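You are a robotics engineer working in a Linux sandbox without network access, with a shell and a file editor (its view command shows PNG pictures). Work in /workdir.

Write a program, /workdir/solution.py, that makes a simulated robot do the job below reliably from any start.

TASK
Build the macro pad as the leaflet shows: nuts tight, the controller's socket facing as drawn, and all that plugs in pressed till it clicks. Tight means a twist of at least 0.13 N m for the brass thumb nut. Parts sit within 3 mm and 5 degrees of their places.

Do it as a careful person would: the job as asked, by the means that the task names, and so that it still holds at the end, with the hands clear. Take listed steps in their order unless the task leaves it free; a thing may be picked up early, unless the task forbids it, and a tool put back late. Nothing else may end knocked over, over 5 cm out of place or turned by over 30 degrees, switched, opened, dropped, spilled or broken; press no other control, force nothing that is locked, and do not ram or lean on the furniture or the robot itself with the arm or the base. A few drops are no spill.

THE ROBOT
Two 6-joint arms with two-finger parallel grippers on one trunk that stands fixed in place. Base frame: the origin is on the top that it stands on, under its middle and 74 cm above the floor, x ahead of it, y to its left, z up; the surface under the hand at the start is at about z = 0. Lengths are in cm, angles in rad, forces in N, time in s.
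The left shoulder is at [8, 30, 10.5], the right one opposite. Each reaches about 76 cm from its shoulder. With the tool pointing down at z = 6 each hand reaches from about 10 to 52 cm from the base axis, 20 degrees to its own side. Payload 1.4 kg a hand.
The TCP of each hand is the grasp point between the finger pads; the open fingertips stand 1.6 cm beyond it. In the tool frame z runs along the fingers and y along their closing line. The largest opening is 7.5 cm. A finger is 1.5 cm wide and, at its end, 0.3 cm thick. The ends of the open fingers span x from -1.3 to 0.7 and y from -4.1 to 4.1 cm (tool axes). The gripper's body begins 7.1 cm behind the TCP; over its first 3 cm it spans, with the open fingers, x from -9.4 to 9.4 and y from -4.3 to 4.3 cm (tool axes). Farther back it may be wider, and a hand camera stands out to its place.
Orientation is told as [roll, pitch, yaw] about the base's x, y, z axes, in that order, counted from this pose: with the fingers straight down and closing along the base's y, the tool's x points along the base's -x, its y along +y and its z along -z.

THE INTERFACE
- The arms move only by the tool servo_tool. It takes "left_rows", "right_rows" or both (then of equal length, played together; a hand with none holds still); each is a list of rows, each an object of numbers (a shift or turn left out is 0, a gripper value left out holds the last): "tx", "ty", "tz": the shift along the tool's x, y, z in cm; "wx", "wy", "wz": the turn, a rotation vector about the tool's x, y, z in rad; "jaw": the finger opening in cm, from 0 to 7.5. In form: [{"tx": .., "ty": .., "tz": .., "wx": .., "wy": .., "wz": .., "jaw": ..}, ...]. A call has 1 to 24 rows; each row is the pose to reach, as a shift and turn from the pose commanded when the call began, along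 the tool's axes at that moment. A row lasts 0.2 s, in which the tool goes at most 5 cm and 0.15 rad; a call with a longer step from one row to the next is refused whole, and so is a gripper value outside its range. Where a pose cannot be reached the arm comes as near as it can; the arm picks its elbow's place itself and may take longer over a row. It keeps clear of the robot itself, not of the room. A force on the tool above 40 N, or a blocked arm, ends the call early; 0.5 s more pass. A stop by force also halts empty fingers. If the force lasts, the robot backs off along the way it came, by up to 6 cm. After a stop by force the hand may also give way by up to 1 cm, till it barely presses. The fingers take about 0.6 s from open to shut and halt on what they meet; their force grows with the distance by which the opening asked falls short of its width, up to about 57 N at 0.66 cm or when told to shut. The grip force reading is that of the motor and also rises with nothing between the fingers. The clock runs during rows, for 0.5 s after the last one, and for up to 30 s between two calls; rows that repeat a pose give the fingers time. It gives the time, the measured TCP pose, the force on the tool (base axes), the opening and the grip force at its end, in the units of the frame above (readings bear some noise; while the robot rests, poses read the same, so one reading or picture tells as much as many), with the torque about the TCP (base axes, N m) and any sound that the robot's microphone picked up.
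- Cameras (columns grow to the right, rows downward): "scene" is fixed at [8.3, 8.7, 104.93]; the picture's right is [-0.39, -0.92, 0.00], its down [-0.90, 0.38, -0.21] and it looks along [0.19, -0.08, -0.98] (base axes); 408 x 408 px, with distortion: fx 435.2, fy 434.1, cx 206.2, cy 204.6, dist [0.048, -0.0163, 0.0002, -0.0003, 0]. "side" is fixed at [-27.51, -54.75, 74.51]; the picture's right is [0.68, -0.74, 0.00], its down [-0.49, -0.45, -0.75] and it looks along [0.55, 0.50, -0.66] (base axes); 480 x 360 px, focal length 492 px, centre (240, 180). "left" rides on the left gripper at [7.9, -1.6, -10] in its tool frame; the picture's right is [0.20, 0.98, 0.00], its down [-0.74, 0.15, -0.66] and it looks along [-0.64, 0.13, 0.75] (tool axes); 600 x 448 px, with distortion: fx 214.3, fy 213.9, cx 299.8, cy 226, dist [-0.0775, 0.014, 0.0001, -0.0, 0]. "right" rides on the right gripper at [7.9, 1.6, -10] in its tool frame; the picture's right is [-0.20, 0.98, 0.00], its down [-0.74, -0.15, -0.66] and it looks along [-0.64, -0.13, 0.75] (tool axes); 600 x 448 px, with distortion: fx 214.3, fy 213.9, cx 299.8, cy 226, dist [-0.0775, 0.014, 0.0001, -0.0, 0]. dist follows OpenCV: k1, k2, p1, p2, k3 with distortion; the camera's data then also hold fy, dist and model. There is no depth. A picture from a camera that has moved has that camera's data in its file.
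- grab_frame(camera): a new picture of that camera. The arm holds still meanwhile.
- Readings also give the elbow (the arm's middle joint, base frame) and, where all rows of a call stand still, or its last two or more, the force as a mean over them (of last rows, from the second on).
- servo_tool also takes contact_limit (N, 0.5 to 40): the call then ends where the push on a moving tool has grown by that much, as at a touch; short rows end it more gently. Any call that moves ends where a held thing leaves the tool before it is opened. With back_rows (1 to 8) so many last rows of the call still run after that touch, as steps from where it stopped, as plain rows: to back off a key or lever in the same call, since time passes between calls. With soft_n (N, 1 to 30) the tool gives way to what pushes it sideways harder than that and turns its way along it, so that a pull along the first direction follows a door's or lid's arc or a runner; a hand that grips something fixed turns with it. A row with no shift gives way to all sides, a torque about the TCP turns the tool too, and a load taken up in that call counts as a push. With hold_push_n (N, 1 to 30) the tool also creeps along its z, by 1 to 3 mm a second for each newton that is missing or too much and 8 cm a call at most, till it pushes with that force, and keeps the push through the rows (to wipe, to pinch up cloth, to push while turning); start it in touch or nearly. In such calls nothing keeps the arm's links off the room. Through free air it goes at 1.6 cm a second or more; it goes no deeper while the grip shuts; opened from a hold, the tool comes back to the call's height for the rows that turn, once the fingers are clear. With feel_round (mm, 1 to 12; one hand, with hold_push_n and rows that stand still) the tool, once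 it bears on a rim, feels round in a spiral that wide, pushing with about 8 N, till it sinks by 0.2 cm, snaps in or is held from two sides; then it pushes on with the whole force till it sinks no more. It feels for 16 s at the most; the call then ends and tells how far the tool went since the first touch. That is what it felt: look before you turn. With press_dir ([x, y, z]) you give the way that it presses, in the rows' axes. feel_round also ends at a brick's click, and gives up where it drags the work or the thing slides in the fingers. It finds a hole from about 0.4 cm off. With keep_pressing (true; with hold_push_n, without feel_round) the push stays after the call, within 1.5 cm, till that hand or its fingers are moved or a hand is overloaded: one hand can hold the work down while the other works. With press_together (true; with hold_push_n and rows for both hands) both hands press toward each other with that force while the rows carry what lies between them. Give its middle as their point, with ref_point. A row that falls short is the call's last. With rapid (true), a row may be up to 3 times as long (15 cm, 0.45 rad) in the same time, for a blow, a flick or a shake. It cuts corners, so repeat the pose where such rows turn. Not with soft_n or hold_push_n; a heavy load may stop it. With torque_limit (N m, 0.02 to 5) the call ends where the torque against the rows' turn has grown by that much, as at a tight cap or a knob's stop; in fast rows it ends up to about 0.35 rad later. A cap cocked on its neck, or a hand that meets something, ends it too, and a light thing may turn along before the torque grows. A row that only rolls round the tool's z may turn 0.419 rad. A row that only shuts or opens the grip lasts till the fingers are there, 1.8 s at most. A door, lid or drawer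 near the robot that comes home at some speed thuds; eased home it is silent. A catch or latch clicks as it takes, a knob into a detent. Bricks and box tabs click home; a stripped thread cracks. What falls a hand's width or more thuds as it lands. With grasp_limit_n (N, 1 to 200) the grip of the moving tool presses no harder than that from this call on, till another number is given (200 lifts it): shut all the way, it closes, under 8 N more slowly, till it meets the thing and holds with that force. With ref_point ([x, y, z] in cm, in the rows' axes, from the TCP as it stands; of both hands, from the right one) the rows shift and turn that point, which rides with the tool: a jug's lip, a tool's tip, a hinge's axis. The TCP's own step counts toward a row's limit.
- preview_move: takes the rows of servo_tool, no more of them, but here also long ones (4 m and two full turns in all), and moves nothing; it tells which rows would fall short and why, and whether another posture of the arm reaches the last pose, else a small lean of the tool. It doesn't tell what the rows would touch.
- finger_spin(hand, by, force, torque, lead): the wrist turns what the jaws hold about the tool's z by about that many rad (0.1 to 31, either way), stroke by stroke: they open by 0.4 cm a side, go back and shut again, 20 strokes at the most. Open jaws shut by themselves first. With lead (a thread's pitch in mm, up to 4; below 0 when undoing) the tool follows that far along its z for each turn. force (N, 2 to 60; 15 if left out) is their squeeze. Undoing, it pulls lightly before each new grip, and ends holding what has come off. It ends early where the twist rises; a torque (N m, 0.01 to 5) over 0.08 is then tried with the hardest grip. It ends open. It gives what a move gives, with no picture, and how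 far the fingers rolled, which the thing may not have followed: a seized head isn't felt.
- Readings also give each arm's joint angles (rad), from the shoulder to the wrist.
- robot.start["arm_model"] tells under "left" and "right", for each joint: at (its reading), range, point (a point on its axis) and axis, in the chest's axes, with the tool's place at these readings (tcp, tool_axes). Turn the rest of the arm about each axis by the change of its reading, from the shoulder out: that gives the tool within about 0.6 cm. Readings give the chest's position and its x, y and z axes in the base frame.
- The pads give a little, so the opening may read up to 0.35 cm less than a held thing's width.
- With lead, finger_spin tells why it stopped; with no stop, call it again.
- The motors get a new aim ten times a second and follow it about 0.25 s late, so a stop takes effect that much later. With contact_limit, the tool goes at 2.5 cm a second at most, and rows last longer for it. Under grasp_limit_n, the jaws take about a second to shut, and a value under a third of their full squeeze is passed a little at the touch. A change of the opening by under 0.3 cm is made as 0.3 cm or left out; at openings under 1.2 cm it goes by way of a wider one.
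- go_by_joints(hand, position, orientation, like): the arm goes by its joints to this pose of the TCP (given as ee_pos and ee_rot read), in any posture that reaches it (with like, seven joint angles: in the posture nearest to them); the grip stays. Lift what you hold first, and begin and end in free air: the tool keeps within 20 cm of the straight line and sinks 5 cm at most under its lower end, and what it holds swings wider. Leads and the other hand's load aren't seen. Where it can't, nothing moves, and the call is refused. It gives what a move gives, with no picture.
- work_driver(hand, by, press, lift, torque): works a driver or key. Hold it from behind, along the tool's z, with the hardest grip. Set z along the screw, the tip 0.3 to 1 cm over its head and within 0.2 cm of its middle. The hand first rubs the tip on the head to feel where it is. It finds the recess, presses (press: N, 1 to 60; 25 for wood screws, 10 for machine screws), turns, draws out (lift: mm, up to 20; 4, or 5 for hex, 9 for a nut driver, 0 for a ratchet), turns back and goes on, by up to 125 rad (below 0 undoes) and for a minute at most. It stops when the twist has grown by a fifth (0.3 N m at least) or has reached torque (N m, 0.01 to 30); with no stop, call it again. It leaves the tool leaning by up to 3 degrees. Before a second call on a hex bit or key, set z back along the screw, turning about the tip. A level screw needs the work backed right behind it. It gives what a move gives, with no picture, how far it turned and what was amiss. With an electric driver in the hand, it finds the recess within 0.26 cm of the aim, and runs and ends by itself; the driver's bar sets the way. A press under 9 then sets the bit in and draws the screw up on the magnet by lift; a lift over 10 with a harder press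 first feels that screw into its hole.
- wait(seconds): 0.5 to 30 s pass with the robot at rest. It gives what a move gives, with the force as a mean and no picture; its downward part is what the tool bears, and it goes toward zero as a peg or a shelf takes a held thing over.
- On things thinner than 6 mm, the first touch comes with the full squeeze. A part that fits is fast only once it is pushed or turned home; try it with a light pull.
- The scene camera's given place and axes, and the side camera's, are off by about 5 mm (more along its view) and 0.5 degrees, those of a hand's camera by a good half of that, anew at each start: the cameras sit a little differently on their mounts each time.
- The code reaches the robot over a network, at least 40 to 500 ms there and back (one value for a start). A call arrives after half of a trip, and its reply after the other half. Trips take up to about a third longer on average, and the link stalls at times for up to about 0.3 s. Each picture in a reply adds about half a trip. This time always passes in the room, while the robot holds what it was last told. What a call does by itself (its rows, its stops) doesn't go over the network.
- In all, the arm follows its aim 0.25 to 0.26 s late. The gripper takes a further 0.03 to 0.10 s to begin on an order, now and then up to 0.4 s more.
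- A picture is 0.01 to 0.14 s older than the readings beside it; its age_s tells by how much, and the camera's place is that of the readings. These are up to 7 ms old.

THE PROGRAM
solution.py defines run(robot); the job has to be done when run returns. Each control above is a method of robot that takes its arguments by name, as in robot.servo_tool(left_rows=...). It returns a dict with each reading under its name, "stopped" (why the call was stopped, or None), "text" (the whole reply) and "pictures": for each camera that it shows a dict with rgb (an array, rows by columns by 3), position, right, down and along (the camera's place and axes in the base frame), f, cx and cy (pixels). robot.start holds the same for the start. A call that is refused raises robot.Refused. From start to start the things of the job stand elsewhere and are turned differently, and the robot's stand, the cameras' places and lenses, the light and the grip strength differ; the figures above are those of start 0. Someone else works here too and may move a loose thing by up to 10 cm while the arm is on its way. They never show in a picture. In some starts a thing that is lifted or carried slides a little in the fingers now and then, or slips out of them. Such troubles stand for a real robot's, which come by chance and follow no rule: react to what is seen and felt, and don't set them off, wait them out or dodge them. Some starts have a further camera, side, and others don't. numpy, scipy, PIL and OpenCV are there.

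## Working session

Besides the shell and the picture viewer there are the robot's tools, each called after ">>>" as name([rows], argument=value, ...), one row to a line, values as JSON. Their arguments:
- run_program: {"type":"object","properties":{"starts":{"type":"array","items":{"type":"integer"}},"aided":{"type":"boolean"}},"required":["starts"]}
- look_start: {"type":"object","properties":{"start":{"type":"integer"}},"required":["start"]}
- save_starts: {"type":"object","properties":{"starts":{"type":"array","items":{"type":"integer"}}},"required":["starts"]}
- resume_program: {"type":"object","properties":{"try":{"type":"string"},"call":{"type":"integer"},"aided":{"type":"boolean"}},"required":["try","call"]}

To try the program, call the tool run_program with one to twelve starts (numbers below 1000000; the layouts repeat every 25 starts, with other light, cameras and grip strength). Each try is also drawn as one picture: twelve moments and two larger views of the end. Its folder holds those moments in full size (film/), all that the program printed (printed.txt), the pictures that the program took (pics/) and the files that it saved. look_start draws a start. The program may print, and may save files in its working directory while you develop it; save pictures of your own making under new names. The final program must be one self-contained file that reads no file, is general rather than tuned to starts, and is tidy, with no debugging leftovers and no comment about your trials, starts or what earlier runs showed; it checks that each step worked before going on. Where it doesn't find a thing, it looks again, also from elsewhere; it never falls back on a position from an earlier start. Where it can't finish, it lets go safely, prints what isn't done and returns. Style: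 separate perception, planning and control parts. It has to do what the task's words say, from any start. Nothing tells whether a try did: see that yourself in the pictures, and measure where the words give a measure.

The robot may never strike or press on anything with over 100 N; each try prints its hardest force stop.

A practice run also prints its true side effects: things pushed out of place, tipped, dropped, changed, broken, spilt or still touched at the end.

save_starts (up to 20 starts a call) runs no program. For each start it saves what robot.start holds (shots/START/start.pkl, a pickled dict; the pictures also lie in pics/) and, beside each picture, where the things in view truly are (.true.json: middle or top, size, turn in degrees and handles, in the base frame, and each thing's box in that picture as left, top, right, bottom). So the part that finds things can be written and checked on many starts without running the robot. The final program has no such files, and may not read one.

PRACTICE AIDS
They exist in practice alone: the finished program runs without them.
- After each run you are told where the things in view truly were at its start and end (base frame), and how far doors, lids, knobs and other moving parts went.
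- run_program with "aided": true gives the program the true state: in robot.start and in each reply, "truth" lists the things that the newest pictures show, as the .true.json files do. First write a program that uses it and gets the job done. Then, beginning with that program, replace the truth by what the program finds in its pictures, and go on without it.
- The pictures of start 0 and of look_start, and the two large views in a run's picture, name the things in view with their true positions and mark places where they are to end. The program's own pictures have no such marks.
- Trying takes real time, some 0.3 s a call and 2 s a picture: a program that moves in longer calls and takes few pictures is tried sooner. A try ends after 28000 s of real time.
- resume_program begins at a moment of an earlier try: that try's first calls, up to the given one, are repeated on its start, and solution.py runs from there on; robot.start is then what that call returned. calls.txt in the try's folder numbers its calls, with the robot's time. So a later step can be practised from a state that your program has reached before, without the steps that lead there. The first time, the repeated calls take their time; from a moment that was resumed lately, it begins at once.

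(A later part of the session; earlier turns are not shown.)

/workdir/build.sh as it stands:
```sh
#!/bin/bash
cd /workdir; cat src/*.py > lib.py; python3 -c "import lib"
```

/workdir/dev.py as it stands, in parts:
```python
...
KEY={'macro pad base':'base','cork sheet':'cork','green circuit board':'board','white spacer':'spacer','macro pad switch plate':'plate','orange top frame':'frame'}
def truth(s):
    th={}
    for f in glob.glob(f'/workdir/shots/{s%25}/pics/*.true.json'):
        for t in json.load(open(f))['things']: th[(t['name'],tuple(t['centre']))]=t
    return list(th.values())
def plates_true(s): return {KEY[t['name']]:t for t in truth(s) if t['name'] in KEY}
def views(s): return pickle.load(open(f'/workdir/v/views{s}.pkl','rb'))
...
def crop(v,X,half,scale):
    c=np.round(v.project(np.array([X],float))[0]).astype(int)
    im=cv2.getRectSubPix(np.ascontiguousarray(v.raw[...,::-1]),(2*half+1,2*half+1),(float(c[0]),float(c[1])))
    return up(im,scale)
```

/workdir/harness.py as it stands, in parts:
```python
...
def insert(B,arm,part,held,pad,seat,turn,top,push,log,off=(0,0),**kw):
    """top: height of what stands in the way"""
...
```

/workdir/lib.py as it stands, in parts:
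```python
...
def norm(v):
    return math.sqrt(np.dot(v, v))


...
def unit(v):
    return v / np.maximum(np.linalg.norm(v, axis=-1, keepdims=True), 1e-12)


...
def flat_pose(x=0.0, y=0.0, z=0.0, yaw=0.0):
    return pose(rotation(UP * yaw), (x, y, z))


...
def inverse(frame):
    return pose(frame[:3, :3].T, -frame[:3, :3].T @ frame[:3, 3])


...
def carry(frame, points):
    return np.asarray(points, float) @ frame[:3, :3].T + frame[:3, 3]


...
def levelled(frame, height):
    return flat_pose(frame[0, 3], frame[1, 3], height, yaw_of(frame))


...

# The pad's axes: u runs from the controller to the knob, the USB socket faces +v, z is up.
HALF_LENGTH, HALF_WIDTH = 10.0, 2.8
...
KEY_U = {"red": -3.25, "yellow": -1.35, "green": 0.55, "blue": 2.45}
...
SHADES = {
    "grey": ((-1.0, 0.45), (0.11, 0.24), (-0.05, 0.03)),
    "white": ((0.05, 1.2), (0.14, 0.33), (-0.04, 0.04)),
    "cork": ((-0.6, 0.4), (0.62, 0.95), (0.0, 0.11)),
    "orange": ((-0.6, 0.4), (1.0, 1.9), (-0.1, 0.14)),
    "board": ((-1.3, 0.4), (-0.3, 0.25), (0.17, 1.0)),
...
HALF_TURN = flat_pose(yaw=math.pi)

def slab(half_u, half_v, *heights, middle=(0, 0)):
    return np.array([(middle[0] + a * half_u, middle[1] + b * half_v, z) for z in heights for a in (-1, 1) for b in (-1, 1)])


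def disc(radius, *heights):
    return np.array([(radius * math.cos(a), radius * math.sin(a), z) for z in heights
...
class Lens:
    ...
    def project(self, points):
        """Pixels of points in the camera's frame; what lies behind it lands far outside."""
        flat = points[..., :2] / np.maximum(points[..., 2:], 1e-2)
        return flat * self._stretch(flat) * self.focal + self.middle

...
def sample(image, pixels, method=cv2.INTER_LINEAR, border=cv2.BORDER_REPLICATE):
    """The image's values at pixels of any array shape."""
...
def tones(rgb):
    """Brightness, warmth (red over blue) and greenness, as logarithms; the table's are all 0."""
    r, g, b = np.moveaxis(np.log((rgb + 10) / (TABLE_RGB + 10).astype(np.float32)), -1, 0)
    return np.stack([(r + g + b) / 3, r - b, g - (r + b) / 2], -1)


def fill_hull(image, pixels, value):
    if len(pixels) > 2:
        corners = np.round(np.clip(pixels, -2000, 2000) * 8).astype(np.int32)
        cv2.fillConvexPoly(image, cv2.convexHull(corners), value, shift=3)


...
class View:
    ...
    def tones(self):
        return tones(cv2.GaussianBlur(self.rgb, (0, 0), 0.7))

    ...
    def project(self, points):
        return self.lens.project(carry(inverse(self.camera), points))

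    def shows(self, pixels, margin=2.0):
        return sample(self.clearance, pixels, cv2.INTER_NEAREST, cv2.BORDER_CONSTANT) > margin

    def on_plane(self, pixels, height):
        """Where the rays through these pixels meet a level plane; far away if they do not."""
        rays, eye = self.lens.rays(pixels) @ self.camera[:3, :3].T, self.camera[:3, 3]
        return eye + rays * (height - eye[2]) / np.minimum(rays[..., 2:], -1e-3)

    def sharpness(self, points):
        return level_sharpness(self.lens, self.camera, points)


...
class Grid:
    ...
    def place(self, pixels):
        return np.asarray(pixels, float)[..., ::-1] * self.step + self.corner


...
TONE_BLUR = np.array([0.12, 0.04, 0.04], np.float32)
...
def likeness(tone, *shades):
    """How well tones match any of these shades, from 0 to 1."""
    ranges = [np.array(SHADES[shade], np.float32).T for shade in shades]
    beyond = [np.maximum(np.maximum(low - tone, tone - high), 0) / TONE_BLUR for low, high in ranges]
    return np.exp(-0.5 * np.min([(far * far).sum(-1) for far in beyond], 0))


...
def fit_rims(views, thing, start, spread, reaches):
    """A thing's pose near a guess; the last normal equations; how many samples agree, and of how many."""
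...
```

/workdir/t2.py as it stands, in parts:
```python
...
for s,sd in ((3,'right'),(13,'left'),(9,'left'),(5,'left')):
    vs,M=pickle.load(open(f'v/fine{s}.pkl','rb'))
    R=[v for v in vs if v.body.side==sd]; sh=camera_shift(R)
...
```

```bash
cd /workdir; cat runs/029*/log.txt | sed 's/stopped=None //; s/ \[\]//g' | cut -c1-190
```

```text
start [ 0.01 -0.07  0.75 -0.07  0.15  0.21] w=1.85 gf=56.0 F=[0.2, -0.6, 0.3] t=611.3 [([23.2, -21.0, 1.6], -94.0, 0)] 0
hop [-0.12  0.01  0.93 -0.07  0.15  0.15] w=1.85 gf=56.2 F=[-1.1, 0.5, 2.7] t=613.4 [([23.2, -21.0, 1.6], -94.0, 0)] 5
wiggle 0.25 [-0.14 -0.01  0.93  0.04  0.32  0.15] w=1.85 gf=55.6 F=[1.3, 0.3, 3.0] t=615.8 [([23.2, -21.0, 1.6], -94.0, 0)] 15
wiggle 0.45 [-0.15 -0.03  0.93  0.09  0.44  0.31] w=1.85 gf=56.1 F=[2.9, 0.8, 3.5] t=618.2 [([23.2, -21.0, 1.6], -94.0, 0)] 25
hop [ 0.14 -0.17  0.9   0.04  0.27  0.2 ] w=1.85 gf=56.0 F=[0.1, 0.2, 1.2] t=620.2 [([23.2, -21.0, 1.6], -94.0, 0)] 31
wiggle 0.25 [ 0.08 -0.08  0.4   0.31  0.84  0.3 ] w=1.85 gf=56.0 F=[0.5, -0.7, -1.0] t=622.6 [([23.2, -21.0, 1.6], -94.0, 0)] 41
hop [ 0.11 -0.05  0.62 -0.18  0.38  0.32] w=1.85 gf=56.2 F=[-0.7, -0.8, 0.5] t=624.6 [([23.2, -21.0, 1.6], -94.0, 0)] 47
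hop [-0.01 -0.11  0.74 -0.18  0.21  0.1 ] w=1.85 gf=55.7 F=[1.5, 1.8, 0.8] t=626.7 [([23.2, -21.0, 1.6], -94.0, 0)] 52
hop [ 0.1  -0.16  0.87 -0.18  0.38  0.15] w=1.85 gf=55.9 F=[-0.6, -0.7, 0.9] t=628.7 [([23.2, -21.0, 1.6], -94.0, 0)] 58
wiggle 0.25 [ 0.03 -0.1   0.42  0.2   0.78  0.19] w=1.85 gf=56.0 F=[0.4, 0.7, 0.9] t=631.1 [([23.2, -21.0, 1.6], -94.0, 0)] 66
hop [ 0.18 -0.22  0.92 -0.18  0.27  0.21] w=1.85 gf=56.3 F=[-0.2, 0.3, 4.4] t=633.1 [([23.2, -21.0, 1.6], -94.0, 0)] 72
wiggle 0.25 [ 0.16 -0.22  0.92 -0.24  0.27  0.21] w=1.85 gf=56.1 F=[0.4, -0.7, 2.3] t=635.5 [([23.2, -21.0, 1.6], -94.0, 0)] 81
wiggle 0.45 [ 0.03 -0.05  0.55  0.6   0.67  0.12] w=1.85 gf=55.8 F=[1.1, -0.1, -0.8] t=638.0 [([23.2, -21.0, 1.6], -94.0, 0)] 90
4 [ 0.08 -0.07  0.11  0.32  0.26  0.08] w=1.85 gf=55.7 F=[0.5, 0.3, 4.2] t=639.4 [([23.2, -21.0, 1.6], -94.0, 0)] 96
8 [ 0.08 -0.08  0.1   0.32  0.26  0.08] w=1.85 gf=55.9 F=[0.8, 1.3, 7.8] t=640.8 [([23.2, -21.0, 1.6], -94.0, 0)] 101
12 [ 0.05 -0.12  0.07  0.14  0.49  0.14] w=1.85 gf=56.1 F=[0.3, 1.2, 10.9] t=642.2 [([23.2, -21.0, 1.6], -94.0, 0)] 106
16 [ 0.03 -0.12 -0.04  0.03  0.37  0.14] w=1.85 gf=55.6 F=[-0.8, 2.2, 11.9] t=643.6 ['heard: snap'] [([23.2, -21.0, 1.6], -94.0, 0)] 112
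unload [ 0.05 -0.09 -0.01  0.03  0.37  0.14] w=1.85 gf=56.1 F=[-0.8, 0.2, 4.6] t=645.0 [([23.2, -21.0, 1.6], -94.0, 0)] 117
open [ 0.02 -0.1   0.01  0.03  0.37  0.14] w=2.85 gf=0.0 F=[-0.2, -0.3, 0.0] t=647.1 [([23.2, -21.0, 1.6], -94.0, 0)] 125
grip None w=5.62 gf=26.3 F=[0.0, 0.4, 2.4] t=653.0 [([23.2, -21.0, 1.6], -94.0, 0)] 141
lifted None w=5.62 gf=26.5 F=[0.3, 1.1, -8.1] t=653.8 [([22.6, -21.3, 2.8], -94.0, 1)] 150
moved None w=6.99 gf=0.0 F=[-0.2, -0.5, -0.9] t=658.2 [([23.1, -29.7, 2.0], -133.0, 11)] 176
```

```bash
cd /workdir
python - <<'E'
s=open('src/25_kit.py').read()
a=s.index('\n\n\n\ndef slab')
s=s[:a]+'''

def slab(half_u, half_v, *heights, u=0.0, v=0.0):
    return np.array([(u + a * half_u, v + b * half_v, z) for z in heights for a in (-1, 1) for b in (-1, 1)])


def disc(radius, *heights):
    return np.array([(radius * math.cos(a), radius * math.sin(a), z) for z in heights
                     for a in np.linspace(0, 2 * math.pi, 24, endpoint=False)])


class Part:
    """A small part.  Its frame's origin is the middle of its foot; its axes are the pad's once it is in place."""

    def __init__(self, name, shades, turns, body, trim=()):
        self.name, self.shades = name, shades      # the first shade is the body's
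        self.turns = turns                         # in how many ways it looks the same; 0 if it is round
        self.corners = np.vstack(body)
        self.trim = trim                           # solids on the body that have another colour
        self.half_sizes = self.corners[:, :2].max(0)

    def outline(self, seen, rough):
        """The same as a plate's, along the part's silhouette."""
        pixels = seen(self.corners)
        loop = cv2.convexHull(pixels.astype(np.float32), returnPoints=False)[:, 0]
        loop = np.r_[loop, loop[0]]
        edges = np.diff(pixels[loop], axis=0)
        arc = np.r_[0, np.cumsum(np.linalg.norm(edges, axis=1))]
        places = (np.arange(40) + 0.5) * arc[-1] / 40
        points = np.stack([np.interp(places, arc, values) for values in self.corners[loop].T], 1)
        along = unit(edges)[np.clip(np.searchsorted(arc, places) - 1, 0, len(edges) - 1)]
        return points, np.c_[along[:, 1], -along[:, 0]], np.zeros(40), np.ones(40)


NUT = Part("nut", ("yellow", "glare"), 0, [disc(0.87, 0.3, 1.23), disc(0.8, 1.3)], [disc(0.2, 1.3)])
KNOB = Part("knob", ("black", "neutral"), 0, [disc(1.0, 0, 1.48), disc(0.9, 1.58)])
CONTROLLER = Part("controller", ("blue",), 1, [slab(0.9, 1.7, 0.64, 0.8)],
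                  [slab(0.42, 0.33, 0.8, 1.1, v=1.45)] + [slab(0.06, 0.8, 0.8, 1.2, u=u) for u in (-0.42, 0.42)]
                  + [slab(0.48, 0.06, 0.8, 1.2, v=v) for v in (-0.74, 0.74)])
DISPLAY = Part("display", ("purple", "neutral"), 2, [slab(0.74, 1.49, 0.57, 0.72), slab(0.62, 1.3, 0.98)],
               [slab(0.62, 1.3, 0.72, 0.98)])
SWITCHES = {colour: Part(colour + " switch", (colour,), 4, [slab(0.775, 0.775, 0.47, 0.57), slab(0.71, 0.71, 0.92),
                                                            slab(0.59, 0.59, 1.12)], [disc(0.17, 1.12, 1.5)])
            for colour in KEY_U}
CAPS = {colour: Part(colour + " keycap", (colour,), 4, [slab(0.875, 0.875, 0), slab(0.835, 0.835, 0.5),
                                                        slab(0.655, 0.655, 1.08)], [disc(0.38, 1.08)]) for colour in KEY_U}
PARTS = (NUT, KNOB, CONTROLLER, DISPLAY, *SWITCHES.values(), *CAPS.values())


'''
open('src/25_kit.py','w').write(s)
E
cat > src/33_parts.py <<'E'
# ================================================================ perception: small parts

BLOB_HEIGHT = 0.75
ON_TABLE = np.array([0.5, 0.5, 0.03, 0.005, 0.005, 0.3])      # how far a part on the table may be from a first guess


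def find_blobs(view, shade):
    """The places of the patches of a shade that are about as large as a small part."""
    low, high = np.array(SHADES[shade], np.float32).T
    mask = cv2.inRange(view.tones, low - TONE_BLUR / 2, high + TONE_BLUR / 2) & (255 * (view.clearance > 2)).astype(np.uint8)
    _, _, stats, middles = cv2.connectedComponentsWithStats(cv2.morphologyEx(mask, cv2.MORPH_CLOSE, np.ones((5, 5))))
    places = view.on_plane(middles[1:], BLOB_HEIGHT)
    scales = view.lens.focal[0] / carry(inverse(view.camera), places)[:, 2]
    areas, spans = stats[1:, 4] / scales ** 2, stats[1:, 2:4].max(1) / scales
    return places[(areas > 0.35) & (stats[1:, 4] > 8) & (spans < 6.5) & (view.sharpness(places) > 3)]


def closest_views(views, place, count):
    """The views that show a small place best."""
    ring = place + disc(1.2, 0)[::3]
    worth = np.array([view.sharpness(place) * (view.camera[2, 3] / norm(view.camera[:3, 3] - place))
                      * view.shows(view.project(ring), 3).mean() ** 2 for view in views])
    return [views[i] for i in np.argsort(-worth)[:count] if worth[i] > max(1.0, 0.55 * worth.max())]


def resemblance(view, part, frame):
    """How well a drawing of the part's colour at this pose matches the view: 1 at best."""
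    pixels = view.project(carry(frame, part.corners))
    corner = np.floor(pixels.min(0)) - 4
    width, height = np.minimum(np.ceil(pixels.max(0)) + 5 - corner, 200).astype(int)
    drawing = np.zeros((3 * height, 3 * width), np.uint8)
    for solid, value in [(part.corners, 255)] + [(solid, 0) for solid in part.trim]:
        fill_hull(drawing, 3 * (view.project(carry(frame, solid)) - corner) + 1, value)
    drawn = cv2.GaussianBlur(cv2.resize(drawing, (width, height), interpolation=cv2.INTER_AREA) / 255, (0, 0), 1.0)
    window = np.stack(np.meshgrid(np.arange(width), np.arange(height)), -1) + corner
    shown, rgb = view.shows(window, 2), sample(view.rgb, window)
    drawn, tone = drawn[shown], tones(rgb[shown])
    own = likeness(tone, part.shades[0]) * drawn
    if own.sum() < 3:
        return 0.0
    tint = (tone - NEUTRAL) * ([1, 0, 0] if part is KNOB else [0, 1, 2])
    usual = own @ tint / own.sum()
    seen = np.clip(tint @ usual / (usual @ usual), 0, 1)
    return (1 - ((seen - drawn) ** 2).sum() / (drawn ** 2).sum()) * min(1.0, 2.5 * own.sum() / drawn.sum())


def fit_part(views, part, place):
    """The pose on the table near a place at which a part best matches the views, and how well it does."""
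    fits = []
    for yaw in np.arange(0, math.pi / max(part.turns // 2, 1), 0.53) if part.turns else [0]:
        frame, _, _, agreeing, shown = fit_rims(views, part, flat_pose(*place[:2], 0, yaw), ON_TABLE, (8, 5, 4, 3, 2))
        for turned in (frame, frame @ HALF_TURN) if part.turns == 1 else (frame,):
            looks = np.mean([resemblance(view, part, turned) for view in views])
            fits.append((0.75 * looks + 0.25 * agreeing / max(shown, 20), levelled(turned, 0)))
    return max(fits, key=lambda fit: fit[0])


E
sed -i 's/^    "purple": .*/&\n}\nNEUTRAL = np.array([0.0, 0.1, 0.0])      # between the table and what has no colour/' src/25_kit.py; python - <<'E'
s=open('/workdir/src/25_kit.py').read()
s=s.replace("what has no colour\n}\n","what has no colour\n")
open('/workdir/src/25_kit.py','w').write(s)
E
./build.sh; cat > tparts.py <<'E'
import sys; sys.path.insert(0,'/workdir')
from lib import *
from dev import *
import time
NAMES={'brass thumb nut':'nut','blue controller board':'controller','small display':'display'}
out={}
for s in eval(sys.argv[1]):
    V,plates=pickle.load(open(f'v/fine{s}.pkl','rb'))[:2]; t0=time.time()
    T=[(NAMES.get(t['name'],t['name'].replace('key switch','switch')),t) for t in truth(s) if t['name'] not in KEY]
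    cy=plates_true(s)['cork']['centre'][1]; rows=[]
    for shade in ('red','yellow','green','blue','purple','black'):
        pl=np.vstack([find_blobs(v,shade) for v in V]); pl=pl[(pl[:,0]>-3)&(pl[:,0]<60)&(pl[:,1]>cy-38)&(pl[:,1]<cy+37)]
        while len(pl):
            near=np.linalg.norm(pl[:,None]-pl,axis=-1)<1.0; i=near.sum(1).argmax(); c=np.median(pl[near[i]],0); n=near[i].sum()
            pl=pl[np.linalg.norm(pl-c,axis=1)>1.6]
            vs=closest_views(V,c,3)
            if not vs: continue
            fits={p.name:fit_part(vs,p,c) for p in PARTS if p.shades[0]==shade}
            tr=[(nm,t) for nm,t in T if np.hypot(*(np.array(t['centre'][:2])-c[:2]))<1.3]
            rows.append((shade,c,n,fits,tr,vs[0].sharpness(c),crop(vs[0],c,24,3)))
    out[s]=rows,T; print(s,len(rows),round(time.time()-t0),flush=True)
pickle.dump(out,open(f'tmp/parts{sys.argv[2]}.pkl','wb'))
E
export OMP_NUM_THREADS=1; (python tparts.py "range(0,15,2)" a & python tparts.py "range(1,15,2)" b; wait) 2>&1 | tail -20
```

```text
1 122 4
0 121 4
2 94 3
3 115 4
5 119 4
4 120 5
7 106 3
6 124 4
9 130 4
8 118 4
10 89 2
11 122 4
12 145 4
13 106 4
14 93 2
```

```bash
cd /workdir; ls; wc -l src/*.py
```

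```text
__pycache__
build.sh
col.py
dev.py
fing.py
harness.py
leaf.py
lib.py
pics
prep.py
runs
shots
show.py
solution.py
src
start0
study1.py
study2.py
study3.py
t.py
t2.py
tab.py
tmp
tparts.py
v
    9 src/00_head.py
   95 src/10_geometry.py
  161 src/20_kinematics.py
  135 src/25_kit.py
  240 src/30_view.py
  164 src/32_plates.py
   57 src/33_parts.py
  131 src/34_atlas.py
   93 src/40_scene.py
  165 src/50_room.py
   33 src/55_grasps.py
   82 src/60_arm.py
   45 src/70_job.py
 1410 total
```

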